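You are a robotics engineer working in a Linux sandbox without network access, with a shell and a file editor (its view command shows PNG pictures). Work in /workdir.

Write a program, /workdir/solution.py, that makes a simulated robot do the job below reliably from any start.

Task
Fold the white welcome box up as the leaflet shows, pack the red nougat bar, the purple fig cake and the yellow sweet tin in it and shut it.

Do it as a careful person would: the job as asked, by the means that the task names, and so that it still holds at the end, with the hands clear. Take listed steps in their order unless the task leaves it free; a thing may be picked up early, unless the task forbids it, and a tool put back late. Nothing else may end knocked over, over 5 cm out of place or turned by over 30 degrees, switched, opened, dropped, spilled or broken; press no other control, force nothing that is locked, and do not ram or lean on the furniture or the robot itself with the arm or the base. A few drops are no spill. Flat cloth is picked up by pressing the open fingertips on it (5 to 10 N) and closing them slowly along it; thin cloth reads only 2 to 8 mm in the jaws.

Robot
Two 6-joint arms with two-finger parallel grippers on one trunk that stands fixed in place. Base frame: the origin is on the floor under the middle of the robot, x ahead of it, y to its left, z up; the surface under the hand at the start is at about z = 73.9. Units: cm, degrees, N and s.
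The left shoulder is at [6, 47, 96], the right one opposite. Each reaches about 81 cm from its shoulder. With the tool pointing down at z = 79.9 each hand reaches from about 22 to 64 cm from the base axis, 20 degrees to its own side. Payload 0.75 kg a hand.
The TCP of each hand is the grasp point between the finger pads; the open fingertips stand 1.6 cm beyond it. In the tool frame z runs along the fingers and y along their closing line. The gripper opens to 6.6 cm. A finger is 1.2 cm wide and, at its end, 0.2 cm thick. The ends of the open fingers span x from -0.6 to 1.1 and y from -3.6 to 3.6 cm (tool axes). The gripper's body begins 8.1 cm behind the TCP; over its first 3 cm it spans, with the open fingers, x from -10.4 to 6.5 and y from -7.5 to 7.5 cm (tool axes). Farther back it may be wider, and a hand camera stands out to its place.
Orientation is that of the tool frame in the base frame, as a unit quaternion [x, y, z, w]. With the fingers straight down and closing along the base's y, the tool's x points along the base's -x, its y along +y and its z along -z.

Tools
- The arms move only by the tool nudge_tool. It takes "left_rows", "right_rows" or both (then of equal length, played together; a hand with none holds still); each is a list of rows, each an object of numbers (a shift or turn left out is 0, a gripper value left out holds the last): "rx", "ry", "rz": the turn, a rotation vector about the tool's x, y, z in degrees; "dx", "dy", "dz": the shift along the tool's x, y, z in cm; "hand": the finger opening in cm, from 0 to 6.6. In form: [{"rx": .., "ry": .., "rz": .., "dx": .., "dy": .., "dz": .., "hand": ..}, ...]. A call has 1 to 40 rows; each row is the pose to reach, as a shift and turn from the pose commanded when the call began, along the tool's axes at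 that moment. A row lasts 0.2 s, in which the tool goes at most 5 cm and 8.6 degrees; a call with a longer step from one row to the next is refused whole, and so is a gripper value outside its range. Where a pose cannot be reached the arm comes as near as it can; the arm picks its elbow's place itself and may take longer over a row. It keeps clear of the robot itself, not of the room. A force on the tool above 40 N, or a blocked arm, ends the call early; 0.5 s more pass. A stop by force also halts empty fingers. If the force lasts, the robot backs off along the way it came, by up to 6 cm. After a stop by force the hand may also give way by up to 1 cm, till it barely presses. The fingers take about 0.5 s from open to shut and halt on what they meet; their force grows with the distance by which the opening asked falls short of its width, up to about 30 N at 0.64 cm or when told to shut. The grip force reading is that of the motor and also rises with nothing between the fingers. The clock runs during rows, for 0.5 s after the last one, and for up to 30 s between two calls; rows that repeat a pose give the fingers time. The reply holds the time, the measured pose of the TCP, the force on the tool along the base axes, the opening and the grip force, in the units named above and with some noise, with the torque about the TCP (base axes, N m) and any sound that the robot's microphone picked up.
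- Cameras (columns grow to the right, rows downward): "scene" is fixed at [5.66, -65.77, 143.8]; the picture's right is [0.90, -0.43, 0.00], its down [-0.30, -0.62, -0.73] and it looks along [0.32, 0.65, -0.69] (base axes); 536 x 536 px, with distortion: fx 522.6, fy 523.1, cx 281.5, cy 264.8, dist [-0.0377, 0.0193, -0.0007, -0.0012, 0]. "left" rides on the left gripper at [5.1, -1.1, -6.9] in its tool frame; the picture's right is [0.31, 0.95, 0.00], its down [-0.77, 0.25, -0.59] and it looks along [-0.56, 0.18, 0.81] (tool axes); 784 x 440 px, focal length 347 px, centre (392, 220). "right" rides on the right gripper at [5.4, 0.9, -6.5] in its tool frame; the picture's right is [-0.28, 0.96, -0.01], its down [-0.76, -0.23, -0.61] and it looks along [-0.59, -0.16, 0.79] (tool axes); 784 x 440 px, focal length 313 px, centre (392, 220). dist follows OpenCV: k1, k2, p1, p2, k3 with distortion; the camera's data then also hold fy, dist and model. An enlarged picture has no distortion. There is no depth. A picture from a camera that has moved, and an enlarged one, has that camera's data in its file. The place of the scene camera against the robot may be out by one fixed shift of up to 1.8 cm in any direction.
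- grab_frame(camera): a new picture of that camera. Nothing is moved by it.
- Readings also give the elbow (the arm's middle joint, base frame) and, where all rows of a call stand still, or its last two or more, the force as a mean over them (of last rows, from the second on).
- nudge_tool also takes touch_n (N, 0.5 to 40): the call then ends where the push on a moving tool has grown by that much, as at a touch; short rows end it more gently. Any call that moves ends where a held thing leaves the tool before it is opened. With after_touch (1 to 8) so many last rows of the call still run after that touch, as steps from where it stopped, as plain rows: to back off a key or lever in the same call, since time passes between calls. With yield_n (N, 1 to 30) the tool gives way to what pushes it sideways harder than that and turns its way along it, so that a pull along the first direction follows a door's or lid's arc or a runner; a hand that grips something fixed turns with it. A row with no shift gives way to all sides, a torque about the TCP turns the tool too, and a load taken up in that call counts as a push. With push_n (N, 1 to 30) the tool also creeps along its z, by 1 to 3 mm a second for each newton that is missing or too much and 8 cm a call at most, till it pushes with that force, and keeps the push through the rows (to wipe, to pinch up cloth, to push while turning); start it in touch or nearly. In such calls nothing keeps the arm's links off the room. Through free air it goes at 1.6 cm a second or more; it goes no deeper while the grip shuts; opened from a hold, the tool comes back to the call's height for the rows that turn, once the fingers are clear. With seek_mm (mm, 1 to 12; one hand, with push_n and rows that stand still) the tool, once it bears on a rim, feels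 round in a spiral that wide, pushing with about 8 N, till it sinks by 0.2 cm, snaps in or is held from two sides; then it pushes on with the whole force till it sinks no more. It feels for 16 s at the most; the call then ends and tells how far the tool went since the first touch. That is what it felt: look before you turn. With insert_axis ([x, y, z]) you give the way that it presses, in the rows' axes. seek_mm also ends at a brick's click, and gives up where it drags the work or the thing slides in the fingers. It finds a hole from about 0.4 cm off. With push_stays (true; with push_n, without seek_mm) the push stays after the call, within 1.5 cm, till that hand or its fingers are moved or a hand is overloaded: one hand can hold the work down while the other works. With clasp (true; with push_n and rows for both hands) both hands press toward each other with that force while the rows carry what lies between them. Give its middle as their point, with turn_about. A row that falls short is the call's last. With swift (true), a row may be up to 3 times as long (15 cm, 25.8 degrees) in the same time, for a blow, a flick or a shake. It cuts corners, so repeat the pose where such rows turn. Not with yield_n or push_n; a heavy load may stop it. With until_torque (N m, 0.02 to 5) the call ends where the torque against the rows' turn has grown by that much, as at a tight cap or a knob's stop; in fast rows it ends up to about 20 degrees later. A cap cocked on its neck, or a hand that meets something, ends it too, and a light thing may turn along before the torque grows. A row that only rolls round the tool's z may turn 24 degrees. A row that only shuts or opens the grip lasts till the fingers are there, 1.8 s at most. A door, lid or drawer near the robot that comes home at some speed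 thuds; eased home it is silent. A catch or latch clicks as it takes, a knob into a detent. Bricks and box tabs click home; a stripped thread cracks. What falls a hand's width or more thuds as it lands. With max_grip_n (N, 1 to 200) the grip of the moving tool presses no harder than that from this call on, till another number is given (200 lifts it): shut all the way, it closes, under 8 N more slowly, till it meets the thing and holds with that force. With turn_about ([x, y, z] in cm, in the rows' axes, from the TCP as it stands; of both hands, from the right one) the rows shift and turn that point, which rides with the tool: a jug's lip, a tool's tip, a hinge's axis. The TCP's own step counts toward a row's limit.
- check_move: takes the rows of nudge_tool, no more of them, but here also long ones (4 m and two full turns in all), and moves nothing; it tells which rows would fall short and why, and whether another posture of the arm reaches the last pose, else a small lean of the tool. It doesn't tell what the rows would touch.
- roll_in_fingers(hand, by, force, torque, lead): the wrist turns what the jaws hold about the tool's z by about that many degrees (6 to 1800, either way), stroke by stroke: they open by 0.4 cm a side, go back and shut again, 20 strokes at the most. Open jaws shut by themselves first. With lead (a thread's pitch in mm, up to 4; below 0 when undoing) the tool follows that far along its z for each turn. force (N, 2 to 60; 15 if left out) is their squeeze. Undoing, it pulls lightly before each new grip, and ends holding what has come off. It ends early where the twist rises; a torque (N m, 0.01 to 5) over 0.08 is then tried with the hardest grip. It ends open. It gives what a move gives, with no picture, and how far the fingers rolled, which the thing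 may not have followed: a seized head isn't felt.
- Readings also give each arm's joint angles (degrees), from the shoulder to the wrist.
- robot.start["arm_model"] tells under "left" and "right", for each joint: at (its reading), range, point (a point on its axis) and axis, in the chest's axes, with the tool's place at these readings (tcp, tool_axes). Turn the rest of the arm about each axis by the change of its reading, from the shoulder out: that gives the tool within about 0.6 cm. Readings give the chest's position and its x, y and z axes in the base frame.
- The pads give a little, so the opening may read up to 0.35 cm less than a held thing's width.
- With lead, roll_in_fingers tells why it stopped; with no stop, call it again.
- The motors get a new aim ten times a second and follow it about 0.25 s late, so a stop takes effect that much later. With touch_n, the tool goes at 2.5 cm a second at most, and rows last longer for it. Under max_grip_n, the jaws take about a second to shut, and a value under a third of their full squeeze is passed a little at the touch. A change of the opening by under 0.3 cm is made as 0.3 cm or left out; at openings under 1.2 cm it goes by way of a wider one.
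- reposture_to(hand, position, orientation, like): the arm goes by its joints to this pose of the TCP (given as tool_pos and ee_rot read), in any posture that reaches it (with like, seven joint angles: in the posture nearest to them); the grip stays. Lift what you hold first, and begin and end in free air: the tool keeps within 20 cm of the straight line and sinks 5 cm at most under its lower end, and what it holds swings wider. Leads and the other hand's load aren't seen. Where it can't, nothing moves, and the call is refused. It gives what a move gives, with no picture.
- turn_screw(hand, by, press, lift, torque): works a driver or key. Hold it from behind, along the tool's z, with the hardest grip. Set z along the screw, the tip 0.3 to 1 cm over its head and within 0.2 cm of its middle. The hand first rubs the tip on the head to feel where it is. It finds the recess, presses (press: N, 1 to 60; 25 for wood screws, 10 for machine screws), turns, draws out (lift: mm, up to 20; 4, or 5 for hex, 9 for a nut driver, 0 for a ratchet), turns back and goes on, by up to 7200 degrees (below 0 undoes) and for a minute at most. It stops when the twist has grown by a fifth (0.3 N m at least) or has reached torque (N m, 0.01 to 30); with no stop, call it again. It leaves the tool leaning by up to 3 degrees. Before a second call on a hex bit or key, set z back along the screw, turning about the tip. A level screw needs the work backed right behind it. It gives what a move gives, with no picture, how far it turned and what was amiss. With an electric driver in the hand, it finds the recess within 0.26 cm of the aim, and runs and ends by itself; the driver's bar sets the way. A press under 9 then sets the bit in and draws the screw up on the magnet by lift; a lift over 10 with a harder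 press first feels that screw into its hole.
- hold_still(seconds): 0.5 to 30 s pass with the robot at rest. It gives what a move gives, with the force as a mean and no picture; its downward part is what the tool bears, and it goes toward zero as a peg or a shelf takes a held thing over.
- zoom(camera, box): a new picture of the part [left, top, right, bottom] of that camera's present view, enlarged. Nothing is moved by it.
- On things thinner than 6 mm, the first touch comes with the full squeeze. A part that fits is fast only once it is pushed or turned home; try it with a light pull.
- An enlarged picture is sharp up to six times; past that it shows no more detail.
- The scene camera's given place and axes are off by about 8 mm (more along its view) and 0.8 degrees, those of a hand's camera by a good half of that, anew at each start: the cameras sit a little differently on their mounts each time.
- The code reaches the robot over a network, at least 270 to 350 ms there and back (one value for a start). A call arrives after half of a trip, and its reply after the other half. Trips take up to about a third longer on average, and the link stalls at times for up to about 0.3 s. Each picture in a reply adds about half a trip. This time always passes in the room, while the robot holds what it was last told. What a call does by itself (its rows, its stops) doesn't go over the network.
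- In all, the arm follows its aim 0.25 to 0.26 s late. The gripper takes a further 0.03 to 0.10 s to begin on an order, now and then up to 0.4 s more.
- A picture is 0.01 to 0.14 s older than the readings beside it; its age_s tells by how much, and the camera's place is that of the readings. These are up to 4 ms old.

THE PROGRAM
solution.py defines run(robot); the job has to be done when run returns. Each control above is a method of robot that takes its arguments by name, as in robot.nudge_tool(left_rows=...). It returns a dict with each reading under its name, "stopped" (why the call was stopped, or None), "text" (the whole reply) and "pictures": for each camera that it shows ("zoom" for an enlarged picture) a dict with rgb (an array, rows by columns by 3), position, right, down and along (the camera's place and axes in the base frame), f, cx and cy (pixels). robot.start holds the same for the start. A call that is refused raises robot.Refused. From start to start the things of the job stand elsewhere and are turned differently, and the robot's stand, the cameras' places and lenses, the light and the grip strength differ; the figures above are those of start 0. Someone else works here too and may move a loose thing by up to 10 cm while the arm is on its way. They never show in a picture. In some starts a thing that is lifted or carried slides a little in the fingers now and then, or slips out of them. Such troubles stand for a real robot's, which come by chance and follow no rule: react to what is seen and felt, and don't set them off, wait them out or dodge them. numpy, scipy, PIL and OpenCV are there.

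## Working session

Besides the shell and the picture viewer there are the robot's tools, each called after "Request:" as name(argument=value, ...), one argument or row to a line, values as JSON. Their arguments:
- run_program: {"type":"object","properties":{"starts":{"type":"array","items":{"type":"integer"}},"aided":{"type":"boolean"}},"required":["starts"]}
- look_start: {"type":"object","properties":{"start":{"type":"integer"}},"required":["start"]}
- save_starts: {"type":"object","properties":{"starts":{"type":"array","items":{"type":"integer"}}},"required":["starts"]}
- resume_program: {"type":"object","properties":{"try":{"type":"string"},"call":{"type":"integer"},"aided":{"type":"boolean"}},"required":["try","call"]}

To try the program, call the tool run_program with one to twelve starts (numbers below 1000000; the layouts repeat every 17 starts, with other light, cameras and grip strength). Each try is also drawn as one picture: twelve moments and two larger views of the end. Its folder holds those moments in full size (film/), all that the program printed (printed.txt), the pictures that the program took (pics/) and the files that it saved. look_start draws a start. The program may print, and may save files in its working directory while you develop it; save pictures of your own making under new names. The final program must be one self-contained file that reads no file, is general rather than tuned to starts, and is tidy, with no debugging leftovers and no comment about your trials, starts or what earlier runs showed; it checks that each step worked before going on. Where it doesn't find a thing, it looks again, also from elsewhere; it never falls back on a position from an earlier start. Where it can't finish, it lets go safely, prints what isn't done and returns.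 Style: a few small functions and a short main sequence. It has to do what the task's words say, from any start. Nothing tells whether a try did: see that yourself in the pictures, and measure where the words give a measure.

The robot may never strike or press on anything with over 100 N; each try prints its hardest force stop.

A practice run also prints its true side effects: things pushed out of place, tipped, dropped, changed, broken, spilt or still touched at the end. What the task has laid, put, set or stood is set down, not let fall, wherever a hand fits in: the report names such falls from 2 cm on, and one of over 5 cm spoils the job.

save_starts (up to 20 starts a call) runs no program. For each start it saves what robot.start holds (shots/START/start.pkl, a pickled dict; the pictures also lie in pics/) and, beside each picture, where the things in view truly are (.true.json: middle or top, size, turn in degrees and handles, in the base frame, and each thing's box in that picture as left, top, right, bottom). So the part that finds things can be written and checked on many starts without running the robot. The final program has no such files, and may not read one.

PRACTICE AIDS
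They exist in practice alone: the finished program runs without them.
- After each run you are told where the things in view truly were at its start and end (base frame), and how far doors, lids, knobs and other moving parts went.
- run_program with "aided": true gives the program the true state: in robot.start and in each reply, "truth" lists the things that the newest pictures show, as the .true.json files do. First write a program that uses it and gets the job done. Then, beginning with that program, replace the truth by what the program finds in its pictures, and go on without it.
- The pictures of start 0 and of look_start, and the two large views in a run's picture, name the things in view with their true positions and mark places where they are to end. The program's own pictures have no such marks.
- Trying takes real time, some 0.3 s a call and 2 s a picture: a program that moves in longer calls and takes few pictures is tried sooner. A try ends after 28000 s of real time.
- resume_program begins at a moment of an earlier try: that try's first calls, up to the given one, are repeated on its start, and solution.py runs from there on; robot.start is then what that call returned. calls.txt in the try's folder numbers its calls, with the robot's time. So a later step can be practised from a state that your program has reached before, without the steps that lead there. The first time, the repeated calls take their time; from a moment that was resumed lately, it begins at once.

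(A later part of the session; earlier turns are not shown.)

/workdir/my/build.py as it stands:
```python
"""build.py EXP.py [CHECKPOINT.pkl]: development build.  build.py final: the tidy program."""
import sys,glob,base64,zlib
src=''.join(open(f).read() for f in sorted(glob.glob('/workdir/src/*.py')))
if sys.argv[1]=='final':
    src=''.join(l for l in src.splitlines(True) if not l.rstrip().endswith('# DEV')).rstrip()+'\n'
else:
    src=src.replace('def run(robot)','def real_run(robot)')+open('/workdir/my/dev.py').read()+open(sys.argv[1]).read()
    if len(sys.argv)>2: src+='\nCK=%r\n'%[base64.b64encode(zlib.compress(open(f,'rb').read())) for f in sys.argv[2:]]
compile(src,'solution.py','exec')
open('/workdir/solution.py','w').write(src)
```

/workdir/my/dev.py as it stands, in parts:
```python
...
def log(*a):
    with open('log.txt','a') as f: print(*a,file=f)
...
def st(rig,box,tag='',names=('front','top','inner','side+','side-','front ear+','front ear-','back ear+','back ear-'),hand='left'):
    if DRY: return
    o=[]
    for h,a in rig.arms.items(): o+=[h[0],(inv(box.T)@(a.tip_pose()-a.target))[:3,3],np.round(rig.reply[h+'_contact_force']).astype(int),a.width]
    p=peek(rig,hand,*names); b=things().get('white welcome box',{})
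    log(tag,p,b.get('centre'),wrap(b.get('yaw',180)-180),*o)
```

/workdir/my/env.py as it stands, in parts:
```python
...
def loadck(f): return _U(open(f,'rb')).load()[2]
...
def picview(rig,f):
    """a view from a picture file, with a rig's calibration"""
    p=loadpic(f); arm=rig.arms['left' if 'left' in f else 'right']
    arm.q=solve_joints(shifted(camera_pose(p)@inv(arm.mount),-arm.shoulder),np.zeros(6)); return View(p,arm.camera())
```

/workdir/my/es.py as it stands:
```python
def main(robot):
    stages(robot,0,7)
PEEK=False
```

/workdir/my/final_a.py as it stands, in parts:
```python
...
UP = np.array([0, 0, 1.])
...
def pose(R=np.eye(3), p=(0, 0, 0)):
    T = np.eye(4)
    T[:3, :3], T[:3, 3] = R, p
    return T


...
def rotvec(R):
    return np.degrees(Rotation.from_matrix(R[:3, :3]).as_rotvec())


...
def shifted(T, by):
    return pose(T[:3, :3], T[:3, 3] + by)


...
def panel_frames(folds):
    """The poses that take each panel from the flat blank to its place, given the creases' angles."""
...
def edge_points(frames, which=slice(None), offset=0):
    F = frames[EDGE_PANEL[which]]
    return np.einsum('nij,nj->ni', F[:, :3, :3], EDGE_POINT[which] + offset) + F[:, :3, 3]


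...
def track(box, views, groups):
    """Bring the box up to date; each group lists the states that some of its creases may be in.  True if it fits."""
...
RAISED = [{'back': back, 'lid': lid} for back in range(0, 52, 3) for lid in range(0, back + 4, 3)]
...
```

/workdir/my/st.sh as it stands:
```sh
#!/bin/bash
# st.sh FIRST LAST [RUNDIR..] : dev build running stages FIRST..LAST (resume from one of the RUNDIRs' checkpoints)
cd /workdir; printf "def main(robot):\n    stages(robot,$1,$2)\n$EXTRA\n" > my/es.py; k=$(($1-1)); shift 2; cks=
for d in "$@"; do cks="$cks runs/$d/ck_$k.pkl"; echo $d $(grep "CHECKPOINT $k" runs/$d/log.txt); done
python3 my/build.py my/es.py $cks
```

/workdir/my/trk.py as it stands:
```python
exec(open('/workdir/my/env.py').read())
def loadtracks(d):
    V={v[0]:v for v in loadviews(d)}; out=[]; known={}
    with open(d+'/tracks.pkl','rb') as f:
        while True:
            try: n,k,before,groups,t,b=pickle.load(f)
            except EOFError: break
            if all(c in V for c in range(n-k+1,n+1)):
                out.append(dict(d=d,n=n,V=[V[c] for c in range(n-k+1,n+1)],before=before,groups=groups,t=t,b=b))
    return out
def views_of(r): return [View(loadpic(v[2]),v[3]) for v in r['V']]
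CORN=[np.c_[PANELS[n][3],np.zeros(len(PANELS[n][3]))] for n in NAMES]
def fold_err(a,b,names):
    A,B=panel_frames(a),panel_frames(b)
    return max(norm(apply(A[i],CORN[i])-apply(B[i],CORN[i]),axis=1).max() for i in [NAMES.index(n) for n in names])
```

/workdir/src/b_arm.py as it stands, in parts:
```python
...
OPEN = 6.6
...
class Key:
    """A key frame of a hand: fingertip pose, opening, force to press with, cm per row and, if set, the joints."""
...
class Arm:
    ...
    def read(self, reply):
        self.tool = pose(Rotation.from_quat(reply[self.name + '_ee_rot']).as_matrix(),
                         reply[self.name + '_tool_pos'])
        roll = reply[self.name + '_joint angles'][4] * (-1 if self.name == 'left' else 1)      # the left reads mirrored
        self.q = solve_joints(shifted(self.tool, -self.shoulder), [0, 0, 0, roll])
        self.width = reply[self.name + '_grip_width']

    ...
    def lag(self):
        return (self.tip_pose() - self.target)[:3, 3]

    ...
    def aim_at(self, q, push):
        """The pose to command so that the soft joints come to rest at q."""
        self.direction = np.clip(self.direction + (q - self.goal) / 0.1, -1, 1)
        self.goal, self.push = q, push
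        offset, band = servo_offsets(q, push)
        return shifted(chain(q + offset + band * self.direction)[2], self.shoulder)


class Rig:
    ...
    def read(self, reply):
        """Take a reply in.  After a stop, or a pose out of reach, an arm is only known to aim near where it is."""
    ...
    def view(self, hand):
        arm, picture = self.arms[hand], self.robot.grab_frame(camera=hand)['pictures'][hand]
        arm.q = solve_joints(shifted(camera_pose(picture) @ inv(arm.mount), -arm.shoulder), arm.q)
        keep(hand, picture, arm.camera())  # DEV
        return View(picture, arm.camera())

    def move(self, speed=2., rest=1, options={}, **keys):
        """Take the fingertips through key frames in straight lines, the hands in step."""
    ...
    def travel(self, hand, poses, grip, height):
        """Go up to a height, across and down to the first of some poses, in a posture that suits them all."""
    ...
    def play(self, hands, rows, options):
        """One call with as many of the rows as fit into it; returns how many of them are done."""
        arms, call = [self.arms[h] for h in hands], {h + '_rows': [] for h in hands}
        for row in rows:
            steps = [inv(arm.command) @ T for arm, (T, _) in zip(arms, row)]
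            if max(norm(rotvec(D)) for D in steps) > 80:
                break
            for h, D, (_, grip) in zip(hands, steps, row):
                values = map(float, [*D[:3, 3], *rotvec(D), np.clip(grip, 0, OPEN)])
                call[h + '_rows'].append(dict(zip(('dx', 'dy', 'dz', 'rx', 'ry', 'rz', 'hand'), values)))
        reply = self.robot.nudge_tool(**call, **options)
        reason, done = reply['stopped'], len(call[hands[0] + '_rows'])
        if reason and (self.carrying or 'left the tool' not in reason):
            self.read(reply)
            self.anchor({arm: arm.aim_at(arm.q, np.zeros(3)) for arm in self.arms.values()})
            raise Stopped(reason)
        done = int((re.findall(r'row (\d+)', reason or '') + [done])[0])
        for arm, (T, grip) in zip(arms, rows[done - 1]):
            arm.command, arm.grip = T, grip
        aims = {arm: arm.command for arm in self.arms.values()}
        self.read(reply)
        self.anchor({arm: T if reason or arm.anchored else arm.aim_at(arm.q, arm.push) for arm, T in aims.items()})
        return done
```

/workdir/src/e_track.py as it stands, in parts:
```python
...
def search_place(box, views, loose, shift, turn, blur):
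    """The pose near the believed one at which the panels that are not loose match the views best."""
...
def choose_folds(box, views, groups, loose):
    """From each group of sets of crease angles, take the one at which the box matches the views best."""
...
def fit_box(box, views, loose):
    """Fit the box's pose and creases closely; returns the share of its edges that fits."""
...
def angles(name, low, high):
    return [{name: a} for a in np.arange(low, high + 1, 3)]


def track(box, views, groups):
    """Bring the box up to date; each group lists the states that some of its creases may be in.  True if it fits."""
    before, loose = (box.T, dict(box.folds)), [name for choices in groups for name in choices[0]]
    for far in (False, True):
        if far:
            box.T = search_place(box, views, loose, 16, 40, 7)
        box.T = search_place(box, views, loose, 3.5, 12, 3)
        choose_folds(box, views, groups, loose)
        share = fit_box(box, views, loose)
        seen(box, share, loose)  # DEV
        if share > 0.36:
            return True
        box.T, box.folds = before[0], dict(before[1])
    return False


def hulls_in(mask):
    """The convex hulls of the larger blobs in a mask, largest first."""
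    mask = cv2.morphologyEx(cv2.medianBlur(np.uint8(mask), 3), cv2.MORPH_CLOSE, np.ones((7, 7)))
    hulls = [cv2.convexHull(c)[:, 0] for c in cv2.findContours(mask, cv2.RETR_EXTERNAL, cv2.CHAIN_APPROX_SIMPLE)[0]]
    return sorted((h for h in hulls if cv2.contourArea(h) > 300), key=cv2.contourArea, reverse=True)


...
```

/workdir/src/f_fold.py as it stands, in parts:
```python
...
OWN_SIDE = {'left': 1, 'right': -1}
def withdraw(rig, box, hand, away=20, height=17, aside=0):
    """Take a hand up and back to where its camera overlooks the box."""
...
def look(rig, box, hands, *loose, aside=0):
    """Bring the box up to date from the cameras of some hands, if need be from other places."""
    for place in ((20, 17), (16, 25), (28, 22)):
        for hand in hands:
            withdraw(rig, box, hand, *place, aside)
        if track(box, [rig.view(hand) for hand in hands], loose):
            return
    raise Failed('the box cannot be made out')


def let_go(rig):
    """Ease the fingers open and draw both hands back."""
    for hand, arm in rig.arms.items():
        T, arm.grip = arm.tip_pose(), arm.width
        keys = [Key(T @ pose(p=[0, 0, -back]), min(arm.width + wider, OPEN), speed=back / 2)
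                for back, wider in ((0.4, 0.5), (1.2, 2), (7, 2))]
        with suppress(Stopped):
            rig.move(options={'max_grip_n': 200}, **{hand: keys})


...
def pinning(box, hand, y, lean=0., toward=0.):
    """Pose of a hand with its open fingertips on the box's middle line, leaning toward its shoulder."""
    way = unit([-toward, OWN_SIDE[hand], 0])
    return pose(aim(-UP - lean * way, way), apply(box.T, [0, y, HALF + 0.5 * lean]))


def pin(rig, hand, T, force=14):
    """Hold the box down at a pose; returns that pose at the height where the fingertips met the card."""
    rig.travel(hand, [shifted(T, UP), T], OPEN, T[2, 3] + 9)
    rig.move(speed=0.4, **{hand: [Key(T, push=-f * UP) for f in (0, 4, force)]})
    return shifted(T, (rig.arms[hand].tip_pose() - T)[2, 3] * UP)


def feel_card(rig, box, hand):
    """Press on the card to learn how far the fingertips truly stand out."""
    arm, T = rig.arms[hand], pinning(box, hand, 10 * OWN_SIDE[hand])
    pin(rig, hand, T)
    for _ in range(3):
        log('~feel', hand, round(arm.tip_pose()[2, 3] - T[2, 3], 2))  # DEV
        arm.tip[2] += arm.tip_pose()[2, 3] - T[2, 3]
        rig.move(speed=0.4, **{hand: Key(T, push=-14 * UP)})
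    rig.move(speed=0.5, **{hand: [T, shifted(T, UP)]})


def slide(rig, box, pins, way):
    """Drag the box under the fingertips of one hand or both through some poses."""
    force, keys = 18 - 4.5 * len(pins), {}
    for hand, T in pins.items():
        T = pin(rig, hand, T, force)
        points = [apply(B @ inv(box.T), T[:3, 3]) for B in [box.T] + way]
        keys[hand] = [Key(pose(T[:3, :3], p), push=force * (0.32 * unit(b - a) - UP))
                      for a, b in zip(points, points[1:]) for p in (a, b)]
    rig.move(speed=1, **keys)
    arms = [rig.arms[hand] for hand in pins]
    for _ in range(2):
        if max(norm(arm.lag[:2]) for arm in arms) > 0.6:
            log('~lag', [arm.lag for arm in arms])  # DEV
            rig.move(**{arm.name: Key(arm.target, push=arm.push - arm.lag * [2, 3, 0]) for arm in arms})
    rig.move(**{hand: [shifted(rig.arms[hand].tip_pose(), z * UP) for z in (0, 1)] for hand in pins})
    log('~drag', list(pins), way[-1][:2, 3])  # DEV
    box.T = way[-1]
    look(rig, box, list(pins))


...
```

```bash
cd /workdir && python3 - <<'E'
p='src/b_arm.py'; s=open(p).read()
s=s.replace("arm.aim_at(arm.q, arm.push) for arm, T in aims","arm.aim_at(arm.q, np.zeros(3)) for arm, T in aims")
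open(p,'w').write(s)
p='src/f_fold.py'; s=open(p).read()
old=s[s.index("        keys = [Key(T @ pose(p=[0, 0, -back]), min(arm.width"):s.index("        with suppress(Stopped):\n            rig.move(options={'max_grip_n': 200}, **{hand: keys})")]
new='''        keys = [Key(shifted(T @ pose(p=[0, 0, -back]), up * UP), min(arm.width + wider, OPEN), speed=back / 2)
                for back, up, wider in ((0.5, 0.2, 0.35), (0.9, 0.4, 0.35), (1.2, 1.2, 2), (7, 1.2, 2))]
'''
s=s.replace(old,new)
old=s[s.index("def pin(rig"):s.index("def slide(rig")]
new='''def pin(rig, hand, T, force=14):
    """Hold the box down at a pose; returns that pose at the height where the fingertips met the card."""
    rig.travel(hand, [shifted(T, UP), T], OPEN, T[2, 3] + 9)
    for forces in ((0, 4, force), [force], [force], [force]):
        rig.move(speed=0.4, **{hand: [Key(T, push=-f * UP) for f in forces]})
        above = rig.arms[hand].lag[2]
        log('~pin', hand, force, round(above, 2), rig.reply[hand + '_contact_force'])  # DEV
        T = shifted(T, above * UP)
        if abs(above) < 0.1:
            break
    return T


def feel_card(rig, box, hand):
    """Press on the card to learn how far the fingertips truly stand out."""
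    T = max((pinning(box, hand, y * OWN_SIDE[hand]) for y in (10, 5, 0, -5)), key=clears_trunk)
    rig.arms[hand].tip[2] += (pin(rig, hand, T) - T)[2, 3]
    rig.move(speed=0.5, **{hand: [T, shifted(T, UP)]})


'''
s=s.replace(old,new)
open(p,'w').write(s)
E
sed -n '/^def hold_sides/,$p' src/f_fold.py
```

```text
def hold_sides(rig, box):
    """Lay the right fingers across the back ears and draw them down and together, which sets both sides upright."""
    y = -2.6 - 2 * cos(box.folds['back ear+']) - 2 * cos(box.folds['back ear-'])
    closing = np.interp(min(box.folds['side+'], box.folds['side-']), [72, 79], [3.6, 2.6])
    keys = [Key(box.T @ pose(aim([0, cos(40), -sin(40)], UP), [0, y + t * (-2.1 - y), 4.4 - 1.2 * t]),
                OPEN - closing * t, -(3 + 15 * t) * UP) for t in np.linspace(0, 1, 10)]
    rig.travel('right', [shifted(keys[0].T, UP)], OPEN, box.level(9))
    rig.move(speed=0.3, right=keys)
    return keys[::-2]


def straighten_back_ears(rig, box):
    start, end = (box.T @ pose(aim([0, 0.2, -1], UP), [0, y, 1.3]) for y in (-13, -8.6))
    rig.travel('right', [start, end], OPEN, box.level(7))
    rig.move(speed=1, right=[end, end, start])


def press_tabs(rig, box, x=-1, meanwhile=None):
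    """Press on the top of the front wall with the right hand; the left keeps away unless it has something to do meanwhile."""
    T = box.T @ pose(aim([0.25, 0.1, -1], [-0.3, 1, 0]), [x, 8.1, 5.4])
    above, aside = shifted(T, UP), shifted(T, [0, -12, 2])
    if not meanwhile:
        withdraw(rig, box, 'left', 32)
    rig.travel('right', [aside, T], 0, box.level(7))
    rig.move(speed=0.3, rest=3, right=[Key(above, speed=2)] + [Key(T, push=-force * UP) for force in range(0, 29, 2)])
    st(rig, box, 'press')  # DEV
    if meanwhile:
        meanwhile()
        st(rig, box, 'let go')  # DEV
    rig.move(right=[Key(T, push=-12 * UP), T, above, aside])


def roll_front(rig, box):
    """Take the inner wall over the ears and down, squeeze the double wall shut and press its tabs into their slots."""
    def over(a):                                # the front wall must not bear on the ears while the inner one passes them
        return np.interp(a, [45, 80, 125, 160], [88, 85, 85, 89]), a, 5, min(3, (180 - a) / 20)

    def astride(y, z, grip, tilt=0):
        return Key(box.T @ pose(aim([0, -sin(tilt), -cos(tilt)], [-1, 0, 0]), [5, y, z]), grip)

    def work_tabs_in():
        for _ in range(3):
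            if rig.clicks == clicks:
                rig.move(left=[astride(8.3, 0.7, 1.4)] * 5 + [astride(8.3, 0.7, 0)] * 7)
                st(rig, box, 'work')  # DEV
        rig.move(rest=5, options={'max_grip_n': 200}, left=astride(8.2, 1, 3))

    hook, clicks = max(box.folds['top'] + box.folds['inner'], 29), rig.clicks
    if hook < 70:                               # the front wall is raised by its hook, else from behind
        steps = np.linspace([box.folds['front'] - 10, hook - 5, 5, 0], over(1.35 * hook), 5)
        keys = [on_inner_wall(box, *step) for step in [*steps, *map(over, np.linspace(1.35 * hook, 105, 8))]]
        keys.insert(0, Key(shifted(keys[0].T, [0, 2.5, 0]), keys[0].grip))
    else:
        keys = [astride(11, 4.7, OPEN, 35), astride(6, 5, OPEN, 35), on_inner_wall(box, 90, 105, 5, 0)]
    letting_go = hold_sides(rig, box)
    rig.travel('left', [key.T for key in keys[::3]] + [astride(8, 1, 0).T], keys[0].grip, box.level(12))
    rig.move(speed=1, left=keys)
    st(rig, box, 'roll')  # DEV
    rig.move(right=letting_go)                  # the sides must give, for the inner wall to pass between them
    st(rig, box, 'roll')  # DEV
    rig.move(speed=1, left=[on_inner_wall(box, *over(a)) for a in range(110, 161, 5)])
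    st(rig, box, 'rolled')  # DEV
    if rig.arms['left'].lag[2] > 1.2:
        raise Stopped('the inner wall is caught')
    for _ in range(6):                          # rocking the hand walks the tabs along the floor
        rig.move(rest=3, left=[astride(8.3, 0.7, 0, tilt) for tilt in (-3, -3, 1, 6, 11, 11, 5, 0)])
        st(rig, box, 'squeeze')  # DEV
        if rig.arms['left'].width < 1:
            break
    rig.move(options={'max_grip_n': 8}, left=astride(8.3, 0.7, 0))
    press_tabs(rig, box, -6, work_tabs_in)
    straighten_back_ears(rig, box)
    rig.move(left=astride(8.2, 8, 3))


ROLLED = dict.fromkeys(['front', 'top', 'inner', 'side+', 'side-', 'front ear+', 'front ear-'], 90)


def fold_front(rig, box):
    """Raise the front wall, roll the inner wall over the ears and press on it until its tabs have clicked."""
    clicks, flat = rig.clicks, {name: box.folds[name] for name in ROLLED}
    sprung = [{**flat, 'front': front, 'top': 0.6 * hook, 'inner': 0.4 * hook}
              for front in range(0, 66, 4) for hook in (range(26, 111, 12) if front > 35 else [0])]

    def locked():
        look(rig, box, HANDS, sprung + [ROLLED], angles('back ear+', 60, 100), angles('back ear-', 60, 100))
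        return box.folds['front'] > 80 and rig.clicks > clicks

    def stroke():
        if box.folds['top'] + box.folds['inner'] < 45:
            place(rig, box, 36, -11)
            raise_front(rig, box)
            look(rig, box, HANDS, sprung)
        if box.folds['front'] > 80:
            press_tabs(rig, box)
        elif box.folds['front'] > 35:
            place(rig, box, 36.5, -4)
            roll_front(rig, box)

    repeat(rig, stroke, locked, 7, 'the front wall does not lock')
    press_tabs(rig, box)
    box.folds.update(ROLLED)
    look(rig, box, HANDS)


def crease_lid_panel(rig, box, name, top, wanted):
    """Fold a wing or the flap in while the lid lies on the table and the left hand holds the box."""
    x, *crease = {'wing+': (32, -23, 4.43, -1), 'wing-': (40.5, -23, 4.43, 1), 'flap': (36, 0, 4.27, -1)}[name]

    def stroke():
        held = take_front(rig, box, x, -5)
        rig.move(speed=1, left=[held(8), held(0)])      # off the table, the box settles in the grip
        look(rig, box, ['right'])
        if box.folds[name] < 29:
            prise(rig, box, name, *crease, held=held)
            look(rig, box, ['right'], angles(name, 0, 54))
        if box.folds[name] >= 29:
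            overfold(rig, box, name, *crease, top, 45 if top < 150 else 33)
        leave_front(rig)

    def folded():
        look(rig, box, HANDS, angles(name, 0, 0.62 * top))
        return box.folds[name] >= wanted

    repeat(rig, stroke, folded, 6, 'the wings and the flap are not all folded in')


def crease_lid(rig, box):
    for name, top, wanted in (('wing+', 140, 65), ('flap', 106, 42), ('wing-', 130, 65), ('wing-', 176, 90), ('wing+', 176, 90)):
        crease_lid_panel(rig, box, name, top, wanted)


def behind_lid(box, a, beyond=0.):
    """Key frame of the right hand with its fingertips on the outside of the lid, which has been turned by an angle."""
    back, along = min(0.72 * a, 90), np.interp(a, [70, 125], [13, 10.5]) + beyond
    point = apply(box.panel('lid', {'back': back, 'lid': a - back}), [0, -13.75 - along, -0.5])
    return Key(pose(box.T[:3, :3] @ aim([0, np.interp(a, [50, 100], [1, 1.6]), -1], UP), point), OPEN)


RAISED = [{'back': back, 'lid': lid} for back in range(0, 52, 3) for lid in range(0, back + 4, 3)]
AJAR = [{'back': back, 'lid': lid} for back in range(48, 89, 5) for lid in range(20, back, 5)]


def raise_lid(rig, box):
    """Tip the box sideways so that the right hand gets under the lid, and bend the back wall and the lid up."""
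    def stroke():
        take_front(rig, box, 37, -1)
        leave_front(rig)
        look(rig, box, HANDS)
        T, edge = take_side(rig, box, 'left', -1, 0.65, 0.9), box.T @ pose(p=[8.3, 0, 0])
        tipped = edge @ pose(rot(y=20)) @ inv(edge) @ T
        rig.travel('right', [behind_lid(box, 4, 8).T] + [behind_lid(box, a).T for a in (5, 60, 115)], OPEN, box.level(8))
        rig.move(speed=1, left=tipped)
        rig.move(speed=1, right=[behind_lid(box, 4, 2), behind_lid(box, 16)],
                 left=[tipped, Key(shifted(T, -0.4 * UP), 0, -15 * UP)])
        rig.move(right=[behind_lid(box, a) for a in range(25, 116, 15)])
        log('lid up', peek(rig, 'left', 'back', 'lid'))  # DEV
        rig.move(right=[behind_lid(box, a) for a in range(100, 24, -15)] + [behind_lid(box, 25, 12)])
        leave_side(rig, box, 'left')

    def raised():
        look(rig, box, HANDS, RAISED)
        return box.folds['back'] + box.folds['lid'] > 27

    repeat(rig, stroke, raised, 3, 'the back wall and the lid are not raised')


def over_flap(box, lid, flap, down=0., inward=0.):
    """Key frame of the left hand with one fingertip on the lid and the other on its flap."""
    folds = {'back': 90, 'lid': lid, 'flap': flap}
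    a, b = apply(box.panel('lid', folds), [0, -26.7, -HALF]), apply(box.panel('flap', folds), [0, -33.25, -HALF])
    x, y = box.T[:3, 0], box.T[:3, 1]
    return Key(pose(aim(np.cross(b - a, x), -x), (a + b) / 2), norm(b - a) - inward / 15, -down * UP - inward * y)


def tuck_flap(rig, box):
    """The right hand backs the box while the left bends the flap in behind the front wall and presses the lid down."""
    backing = box.T @ pose(aim([0, 0.85, -1], UP), [0, -9.4, 3.6])
    on_top = box.T @ pose(aim([0, 0.08, -1], [-1, 0, 0]), [0, 6.8, 5.5])
    steps = ((69, 60, 3, 0), (69, 75, 3, 2), (70, 90, 3, 3), (71, 107, 3, 3), (78, 107, 4, 3))
    rig.travel('left', [over_flap(box, *a).T for a in ((60, 45), (69, 45), (78, 105), (90, 40))], OPEN, box.level(15))
    rig.move(speed=0.4, left=over_flap(box, 69, 48, 3))
    rig.move(right=[shifted(rig.arms['right'].target, [0, -2, 1.5]), shifted(backing, [0, -2, 4]),
                    shifted(backing, [0, -1.5, 0]), Key(backing, speed=0.5)])
    log('backed', peek(rig, 'left', 'back', 'lid', 'flap', 'wing+', 'wing-'))  # DEV
    rig.move(speed=0.6, left=[over_flap(box, *step) for step in steps],
             right=[Key(backing, push=0.7 * step[3] * box.T[:3, 1]) for step in steps])
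    log('tucked', peek(rig, 'left', 'back', 'lid', 'flap', 'wing+', 'wing-'))  # DEV
    rig.move(speed=0.5, right=backing,
             left=[over_flap(box, 79, 80, 4), over_flap(box, 83, 45, 6), Key(on_top, 5.4, -8 * UP), Key(on_top, 5.4, -14 * UP)])
    log('pressed', peek(rig, 'left', 'back', 'lid', 'flap', 'wing+', 'wing-'))  # DEV
    rig.move(speed=0.5, left=[on_top, shifted(on_top, 4 * UP)], right=shifted(backing, [0, -2, 2]))


def shut_lid(rig, box):
    """Bring the lid over, which slides its wings in between the sides, and tuck its flap in."""
    def stroke():
        start = box.folds['back'] + box.folds['lid'] - 12
        keys = [behind_lid(box, a) for a in np.linspace(start, max(start, 130), 8)]
        if start < 110:
            take_side(rig, box, 'left', 3, 0.85, 2.9)
        rig.travel('right', [behind_lid(box, start, 8 * (start < 70)).T] + [key.T for key in keys], OPEN, box.level(8))
        rig.move(right=keys)
        if start < 110:
            leave_side(rig, box, 'left', 12)
        rig.move(speed=1, right=[behind_lid(box, a) for a in (140, 150, 158)])
        log('leaning', peek(rig, 'left', 'back', 'lid', 'flap', 'wing+', 'wing-'), (rig.arms['right'].tip_pose() - rig.arms['right'].target)[:3, 3])  # DEV
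        if rig.arms['right'].lag[2] > 1.5:
            raise Stopped('the lid is caught')
        tuck_flap(rig, box)

    def shut():
        look(rig, box, HANDS, RAISED + AJAR + [{'back': 88, 'lid': 94, 'flap': 86}])
        return box.folds['back'] + box.folds['lid'] > 177

    look(rig, box, HANDS, RAISED)
    repeat(rig, stroke, shut, 3, 'the lid does not stay shut')
```

```bash
cd /workdir && cat > my/t1.py <<'E'
exec(open('/workdir/my/env.py').read())
def seen(box,share,loose): print('%.2f'%share,box.T[:2,3],'%.1f'%rotvec(box.T)[2],{k:round(v) for k,v in box.folds.items() if k in ('back','lid','flap','wing+','wing-','back ear+','back ear-')})
rig,box=loadck('runs/077_start207/ck_4.pkl')
P=lambda *n:[picview(rig,f'runs/076_start207/pics/{k}.png') for k in n]
box.T=pose(p=[37,-1,box.T[2,3]])
track(box,P('635_left','636_right'),[])
track(box,P('655_left','656_right'),[RAISED])
for a in ('660_left','662_left','665_left'): print(a); track(box,P(a),[])
box.folds.update(back=33,lid=0)
for a in ('660_left','662_left','665_left'): print(a); track(box,P(a),[])
E
python3 my/t1.py; grep -h 'see #' runs/077_start207/log.txt | tail -9; python3 - <<'E'
import glob,re,numpy as np
for f in sorted(glob.glob('/workdir/runs/07[457]*/log.txt')):
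    s=[(float(b),int(a)) for a,b in re.findall(r'see #(\d+) (\S+)',open(f).read())]
    print(f[14:26],sorted(s)[:5])
E
```

```text
0.56 [36.66 -1.22] 0.0 {'back': 0, 'lid': 0, 'flap': 53, 'back ear+': 90, 'wing+': 93, 'back ear-': 89, 'wing-': 109}
0.46 [37.48 -0.37] 1.3 {'back': 31, 'lid': 3, 'flap': 52, 'back ear+': 89, 'wing+': 93, 'back ear-': 89, 'wing-': 109}
660_left
0.37 [37.49 -0.33] 1.4 {'back': 31, 'lid': 3, 'flap': 52, 'back ear+': 89, 'wing+': 93, 'back ear-': 89, 'wing-': 109}
662_left
0.31 [37.69 -0.16] 0.4 {'back': 30, 'lid': 3, 'flap': 52, 'back ear+': 89, 'wing+': 93, 'back ear-': 89, 'wing-': 109}
0.31 [37.69 -0.17] 0.4 {'back': 30, 'lid': 3, 'flap': 52, 'back ear+': 89, 'wing+': 93, 'back ear-': 89, 'wing-': 109}
665_left
0.34 [37.44 -0.09] 1.1 {'back': 31, 'lid': 3, 'flap': 52, 'back ear+': 89, 'wing+': 93, 'back ear-': 89, 'wing-': 109}
0.33 [37.44 -0.09] 1.1 {'back': 31, 'lid': 3, 'flap': 52, 'back ear+': 89, 'wing+': 93, 'back ear-': 89, 'wing-': 109}
660_left
0.37 [37.46 -0.28] 1.3 {'back': 33, 'lid': 0, 'flap': 52, 'back ear+': 89, 'wing+': 93, 'back ear-': 89, 'wing-': 109}
662_left
0.33 [37.73 -0.19] 0.2 {'back': 33, 'lid': 0, 'flap': 52, 'back ear+': 89, 'wing+': 93, 'back ear-': 89, 'wing-': 109}
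0.33 [37.73 -0.19] 0.2 {'back': 33, 'lid': 0, 'flap': 52, 'back ear+': 89, 'wing+': 93, 'back ear-': 89, 'wing-': 109}
665_left
0.33 [37.45 -0.11] 1.0 {'back': 33, 'lid': 0, 'flap': 52, 'back ear+': 89, 'wing+': 93, 'back ear-': 89, 'wing-': 109}
0.33 [37.45 -0.11] 1.0 {'back': 33, 'lid': 0, 'flap': 52, 'back ear+': 89, 'wing+': 93, 'back ear-': 89, 'wing-': 109}
  see #570 0.37 [37.28 -0.17] 1.3 err [ 0.6 -0.1] wing-=109/96
  see #586 0.36 [37.26 -0.16] 1.3 err [ 0.6 -0.1] wing-=109/96
  see #602 0.33 [37.23 -0.12] 1.4 err [ 0.5 -0. ] wing-=109/96
  see #602 0.30 [37.46 -3.83] 2.8 err [ 0.8 -3.7] wing-=109/96
  see #604 0.30 [37.39  0.01] 0.7 err [0.7 0.1] wing-=109/96
  see #604 0.31 [37.38  0.02] 0.7 err [0.7 0.1] wing-=109/96
  see #606 0.39 [37.17  0.24] 1.0 err [0.5 0.3] wing-=109/96
  see #621 0.46 [37.26 -0.08] 1.5 err [0.6 0. ] back=30 lid=3/-0 wing-=109/96
  see #645 0.64 [37.29  2.36] 2.1 err [0.7 0.2] back=86 lid=95 wing-=109/95
074_start103 [(0.56, 612), (0.56, 685), (0.62, 627), (0.62, 642), (0.63, 657)]
074_start104 [(0.78, 366), (0.8, 222), (0.8, 294), (0.86, 107), (0.87, 97)]
074_start105 [(0.45, 680), (0.58, 637), (0.6, 621), (0.61, 605), (0.62, 652)]
074_start107 [(0.55, 640), (0.55, 656), (0.56, 535), (0.56, 606), (0.58, 684)]
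074_start108 [(0.16, 614), (0.43, 614), (0.58, 452), (0.58, 554), (0.59, 537)]
074_start109 [(0.55, 597), (0.56, 581), (0.56, 656), (0.57, 614), (0.57, 671)]
074_start110 [(0.11, 654), (0.15, 652), (0.15, 652), (0.15, 654), (0.17, 656)]
074_start111 [(0.68, 631), (0.72, 546), (0.72, 584), (0.73, 464), (0.75, 380)]
074_start112 [(0.13, 199), (0.57, 752), (0.6, 267), (0.61, 469), (0.61, 623)]
074_start113 [(0.47, 560), (0.47, 600), (0.48, 587), (0.49, 576), (0.51, 627)]
074_start115 [(0.41, 692), (0.47, 597), (0.47, 664), (0.48, 630), (0.49, 601)]
074_start116 [(0.53, 709), (0.59, 666), (0.61, 451), (0.61, 583), (0.61, 620)]
075_start104 [(0.54, 696), (0.59, 430), (0.59, 622), (0.6, 471), (0.6, 489)]
075_start108 [(0.56, 590), (0.58, 572), (0.59, 512), (0.6, 463), (0.6, 494)]
075_start110 [(0.53, 622), (0.56, 606), (0.61, 434), (0.62, 233), (0.62, 602)]
075_start111 [(0.23, 707), (0.25, 707), (0.57, 679), (0.6, 664), (0.61, 618)]
075_start119 [(0.59, 668), (0.62, 593), (0.64, 609), (0.64, 640), (0.65, 403)]
075_start120 [(0.42, 612), (0.47, 582), (0.5, 597), (0.52, 529), (0.53, 557)]
075_start122 [(0.53, 627), (0.54, 642), (0.56, 542), (0.56, 611), (0.57, 595)]
075_start123 [(0.56, 702), (0.57, 730), (0.61, 636), (0.62, 687), (0.63, 656)]
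075_start130 [(0.59, 550), (0.6, 495), (0.64, 376), (0.64, 544), (0.64, 567)]
075_start131 [(0.43, 591), (0.44, 626), (0.46, 608), (0.49, 641), (0.51, 585)]
075_start134 [(0.45, 634), (0.45, 653), (0.46, 618), (0.51, 614), (0.51, 668)]
075_start135 [(0.38, 580), (0.42, 564), (0.46, 549), (0.5, 623), (0.52, 545)]
077_start204 [(0.91, 100), (0.92, 110), (0.93, 83), (0.93, 120), (0.94, 140)]
077_start206 [(0.37, 576), (0.39, 592), (0.4, 622), (0.41, 607), (0.46, 637)]
077_start207 [(0.3, 602), (0.3, 604), (0.31, 604), (0.33, 602), (0.36, 586)]
077_start208 [(0.53, 646), (0.6, 541), (0.62, 622), (0.63, 453), (0.64, 399)]
```

```bash
cd /workdir && grep -h 'see #\|over\|prise' runs/077_start207/log.txt | tail -24 | head -15 | cut -c1-120; grep -h 'see #' runs/075_start111/log.txt | tail -4; cat my/tov.py; cat my/tev.py
```

```text
over flap 106  3.29 [-10.9, -9.2, 24.8]
  see #477 0.66 [35.86 -4.79] 0.4 err [ 0.7 -0.1] flap=53
  see #484 0.70 [40.24 -5.05] 0.3 err [ 0.6 -0.1] 
prise wing- [-0.03  0.06  0.06] w 3.95 6.6 
  see #492 0.69 [40.64 -4.77] 1.8 err [ 0.6 -0.3] wing-=43
over wing- 130  1.85 [-19.9, -9.8, 29.5]
  see #502 0.55 [40.74 -4.67] 2.2 err [ 0.5 -0.2] wing-=74
  see #509 0.68 [40.53 -4.9 ] 0.4 err [ 0.6 -0.3] 
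over wing- 176  2.17 [2.1, 1.2, 25.9]
  see #519 0.53 [40.66 -4.68] 0.9 err [ 0.6 -0.2] wing-=109/96
  see #526 0.63 [32.66 -4.59] 0.6 err [ 0.6 -0.2] 
over wing+ 176  2.27 [0.5, -0.4, 19.1]
  see #536 0.58 [32.6  -4.38] 0.5 err [0.5 0. ] wing+=93/98 wing-=109/96
  see #546 0.56 [36.66 -1.24] -0.4 err [ 0.7 -0.1] wing-=109/96
  see #566 0.48 [37.39 -0.13] 1.3 err [ 0.7 -0. ] back=29 lid=4/-0 wing-=109/96
  see #679 0.57 [37.32 -0.58] 0.5 err [ 0.8 -0.4] back=33 lid=1
  see #707 0.23 [37.07  1.2 ] 0.9 err [ 0.9 -0.8] back=0 lid=0/95 flap=55/85
  see #707 0.25 [37.07  1.2 ] 0.9 err [ 0.9 -0.8] back=4 lid=1/95 flap=55/85
  see #711 0.64 [36.99  1.6 ] 1.1 err [ 0.8 -0.4] back=88 lid=94
"""tov.py RUN:call.. : overlay of the tracker's result (red) and the truth folds (blue) with the card map"""
exec(open('/workdir/my/trk.py').read())
seen=lambda *a:None
ims=[]
for a in sys.argv[1:]:
    d,n=a.split(':'); r=[r for r in loadtracks('runs/'+d) if r['n']==int(n)][0]
    views=views_of(r); box=Box(r['before'][0]); box.folds=dict(r['before'][1]); F0=box.T@panel_frames(box.folds); track(box,views,r['groups'])
    for v in views:
        im=np.uint8(v.rgb).copy(); c=cv2.resize(v.card_map(v.silhouette(F0,family([n for g in r["groups"] for n in g[0]]))),None,None,4,4,0); im[c<0]=im[c<0]*[.5,1,.5]
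        for folds,col in (({**box.folds,**r['t']},(0,80,255)),(box.folds,(255,0,0))):
            F=box.T@panel_frames(folds)
            for p in v.project(edge_points(F,edges_in_sight(F,v.T[:3,3]))):
                if abs(p).max()<2000: cv2.circle(im,tuple(map(int,p)),1,col,-1)
        ims.append(im[:,130:660])
mont(ims,4 if len(ims)>6 else 3 if len(ims)>4 else 2,480 if len(ims)<=6 else 380)
"""tev.py RUNDIR.. : rerun the tracker on recorded tracks, list the bad ones"""
exec(open('/workdir/my/trk.py').read())
import multiprocessing as mp
cv2.setNumThreads(1)
SH=[0]
def seen(box,share,loose): SH[0]=share
_cf=choose_folds
def choose_folds(box,*a): _cf(box,*a); SH[1:]=[dict(box.folds)]
def work(r):
    views=views_of(r); box=Box(r['before'][0]); loose=[n for g in r['groups'] for n in g[0]]
    box.folds={**r['before'][1],**{n:a for n,a in r['t'].items() if n not in loose and abs(a-r['before'][1][n])>8}}
    t0=time.time(); ok=track(box,views,r['groups']); names=[n for n in loose if n in r['t'] or n=='back']
    T={**box.folds,**{n:r['full'][n] for n in names}}
    return r['d'],r['n'],ok,SH[0],np.r_[box.T[:2,3]-r['b']['centre'][:2],wrap(rotvec(box.T)[2]-r['b']['yaw']+180)] if r['b'] else np.full(3,np.nan),fold_err(box.folds,T,names) if names else 0,' '.join('%s=%.0f>%.0f/%.0f'%(n,SH[1][n],box.folds[n],T[n]) for n in names if abs(box.folds[n]-T[n])>4),time.time()-t0
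R=[]
for d in sys.argv[1:]:
    rs=loadtracks(d); known={}
    for r in rs: known.update(r['t']); r['full']=dict(known)
    for a,b in zip(rs[::-1][1:],rs[::-1]):
        if 'back' not in a['t'] and a['t'].get('lid',0)>3: a['full']['back']=min(b['full']['back'],31)
    R+=rs
with mp.Pool(2) as p: O=p.map(work,R,1)
for d in sys.argv[1:]:
    o=[x for x in O if x[0]==d]; E=np.array([x[4] for x in o]); m=np.nanmedian(E,0)
    print(d,len(o),'pose sd',np.nanstd(np.clip(E-m,-2,2),0),'fold',round(np.mean([min(x[5],3) for x in o]),2),'share',np.percentile([x[3] for x in o],[0,5,50]),'t',round(np.mean([x[7] for x in o]),1))
    for x in o:
        if not x[2] or x[5]>1 or norm((x[4]-m)[:2])>.5: print('  ',x[1],round(x[3],2),x[4]-m,round(x[5],1),x[6])
```

```bash
cd /workdir && python3 my/tov.py 077_start207:519 077_start207:602 075_start111:707 077_start206:576
```

```text
(no output)
```

View /workdir/my/m.png

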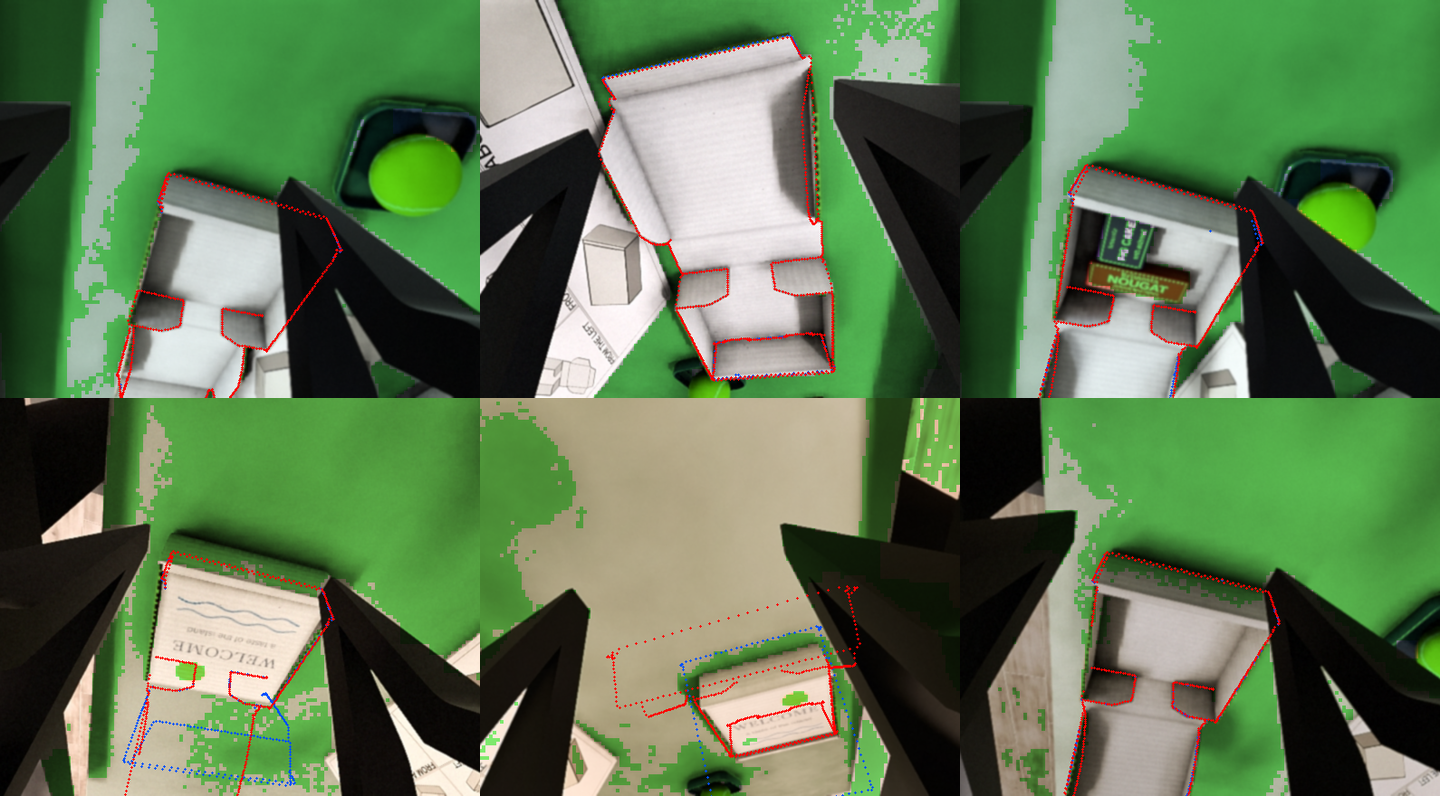

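```bash
cd /workdir && python3 - <<'E'
p='src/e_track.py'; s=open(p).read()
old=s[s.index("def track(box, views, groups):"):s.index("def hulls_in")]
new='''def track(box, views, groups, doubtful):
    """Bring the box up to date; each group lists the states that some of its creases may be in.  True if it fits.

    A weak fit counts only if it agrees with a doubtful one from other views; else it joins those."""
    before, loose, others = (box.T, dict(box.folds)), [name for choices in groups for name in choices[0]], list(doubtful)
    for far in (False, True):
        if far:
            box.T = search_place(box, views, loose, 16, 40, 7)
        box.T = search_place(box, views, loose, 3.5, 12, 3)
        choose_folds(box, views, groups, loose)
        share = fit_box(box, views, loose)
        seen(box, share, loose)  # DEV
        shape = edge_points(box.T @ panel_frames(box.folds))
        confirmed = any(abs(shape - other).max() < 1.2 for other in others)
        if share > (0.36 if not confirmed else 0.28 if loose else 0.2):
            return True
        doubtful.append(shape)
        box.T, box.folds = before[0], dict(before[1])
    return False


'''
open(p,'w').write(s.replace(old,new))
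p='src/f_fold.py'; s=open(p).read()
s=s.replace('''    for place in ((20, 17), (16, 25), (28, 22)):
        for hand in hands:
            withdraw(rig, box, hand, *place, aside)
        if track(box, [rig.view(hand) for hand in hands], loose):''','''    doubtful = []
    for place in ((20, 17, aside), (16, 25, aside), (28, 22, aside), (18, 20, aside - 5)):
        for hand in hands:
            withdraw(rig, box, hand, *place)
        if track(box, [rig.view(hand) for hand in hands], loose, doubtful):''')
s=s.replace("angles(name, 0, 0.62 * top)","angles(name, 0, min(0.62 * top, 99))")
open(p,'w').write(s)
E
sed -i "s/track(box,views,r\['groups'\])/track(box,views,r['groups'],[])/" my/tov.py my/tev.py; grep -h 'see #' runs/07[457]*/log.txt | grep -o 'wing.=[0-9/]*' | awk -F'[=/]' '$2>84' | sort | uniq -c | sort -k2 | tr '\n' ' '; python3 my/dry.py 1 7 2>&1 | awk '!s[$0]++' | tail -12
```

```text
      3 wing+=93/98       1 wing+=95       5 wing+=96       8 wing+=97       7 wing+=98       1 wing+=99       3 wing-=100       1 wing-=100/98       1 wing-=101/96       1 wing-=102/98       1 wing-=104/96       9 wing-=104/97       7 wing-=105/97       3 wing-=105/98       1 wing-=106/97       9 wing-=106/98      10 wing-=108/95      16 wing-=108/96      11 wing-=108/97      20 wing-=108/98       1 wing-=109/95      21 wing-=109/96       6 wing-=109/97       1 wing-=97       1 wing-=98/96       5 wing-=99 pack>pack_sweet>packed>look_for>view_from>travel l 24 ball=1.5 
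-- shut the lid 924
shut_lid>take_side>travel l 33 fing=-0.2inner 
shut_lid r 24 body=-1.8flap 
shut_lid r 7 body=1.5lid 
shut_lid>tuck_flap>travel l 21 hands=0.2 
shut_lid>tuck_flap l 8 hands=0.3 
shut_lid>tuck_flap r 15 body=-2.2lid 
shut_lid>tuck_flap lr 14 body=-2.1lid 
shut_lid>tuck_flap rl 16 body=-2.1lid 
shut_lid>tuck_flap lr 15 body=-2.2lid 
time [991.9999999999997]
```

```bash
cd /workdir
EXTRA="PEEK=False" my/st.sh 0 7
```

```text
(no output)
```

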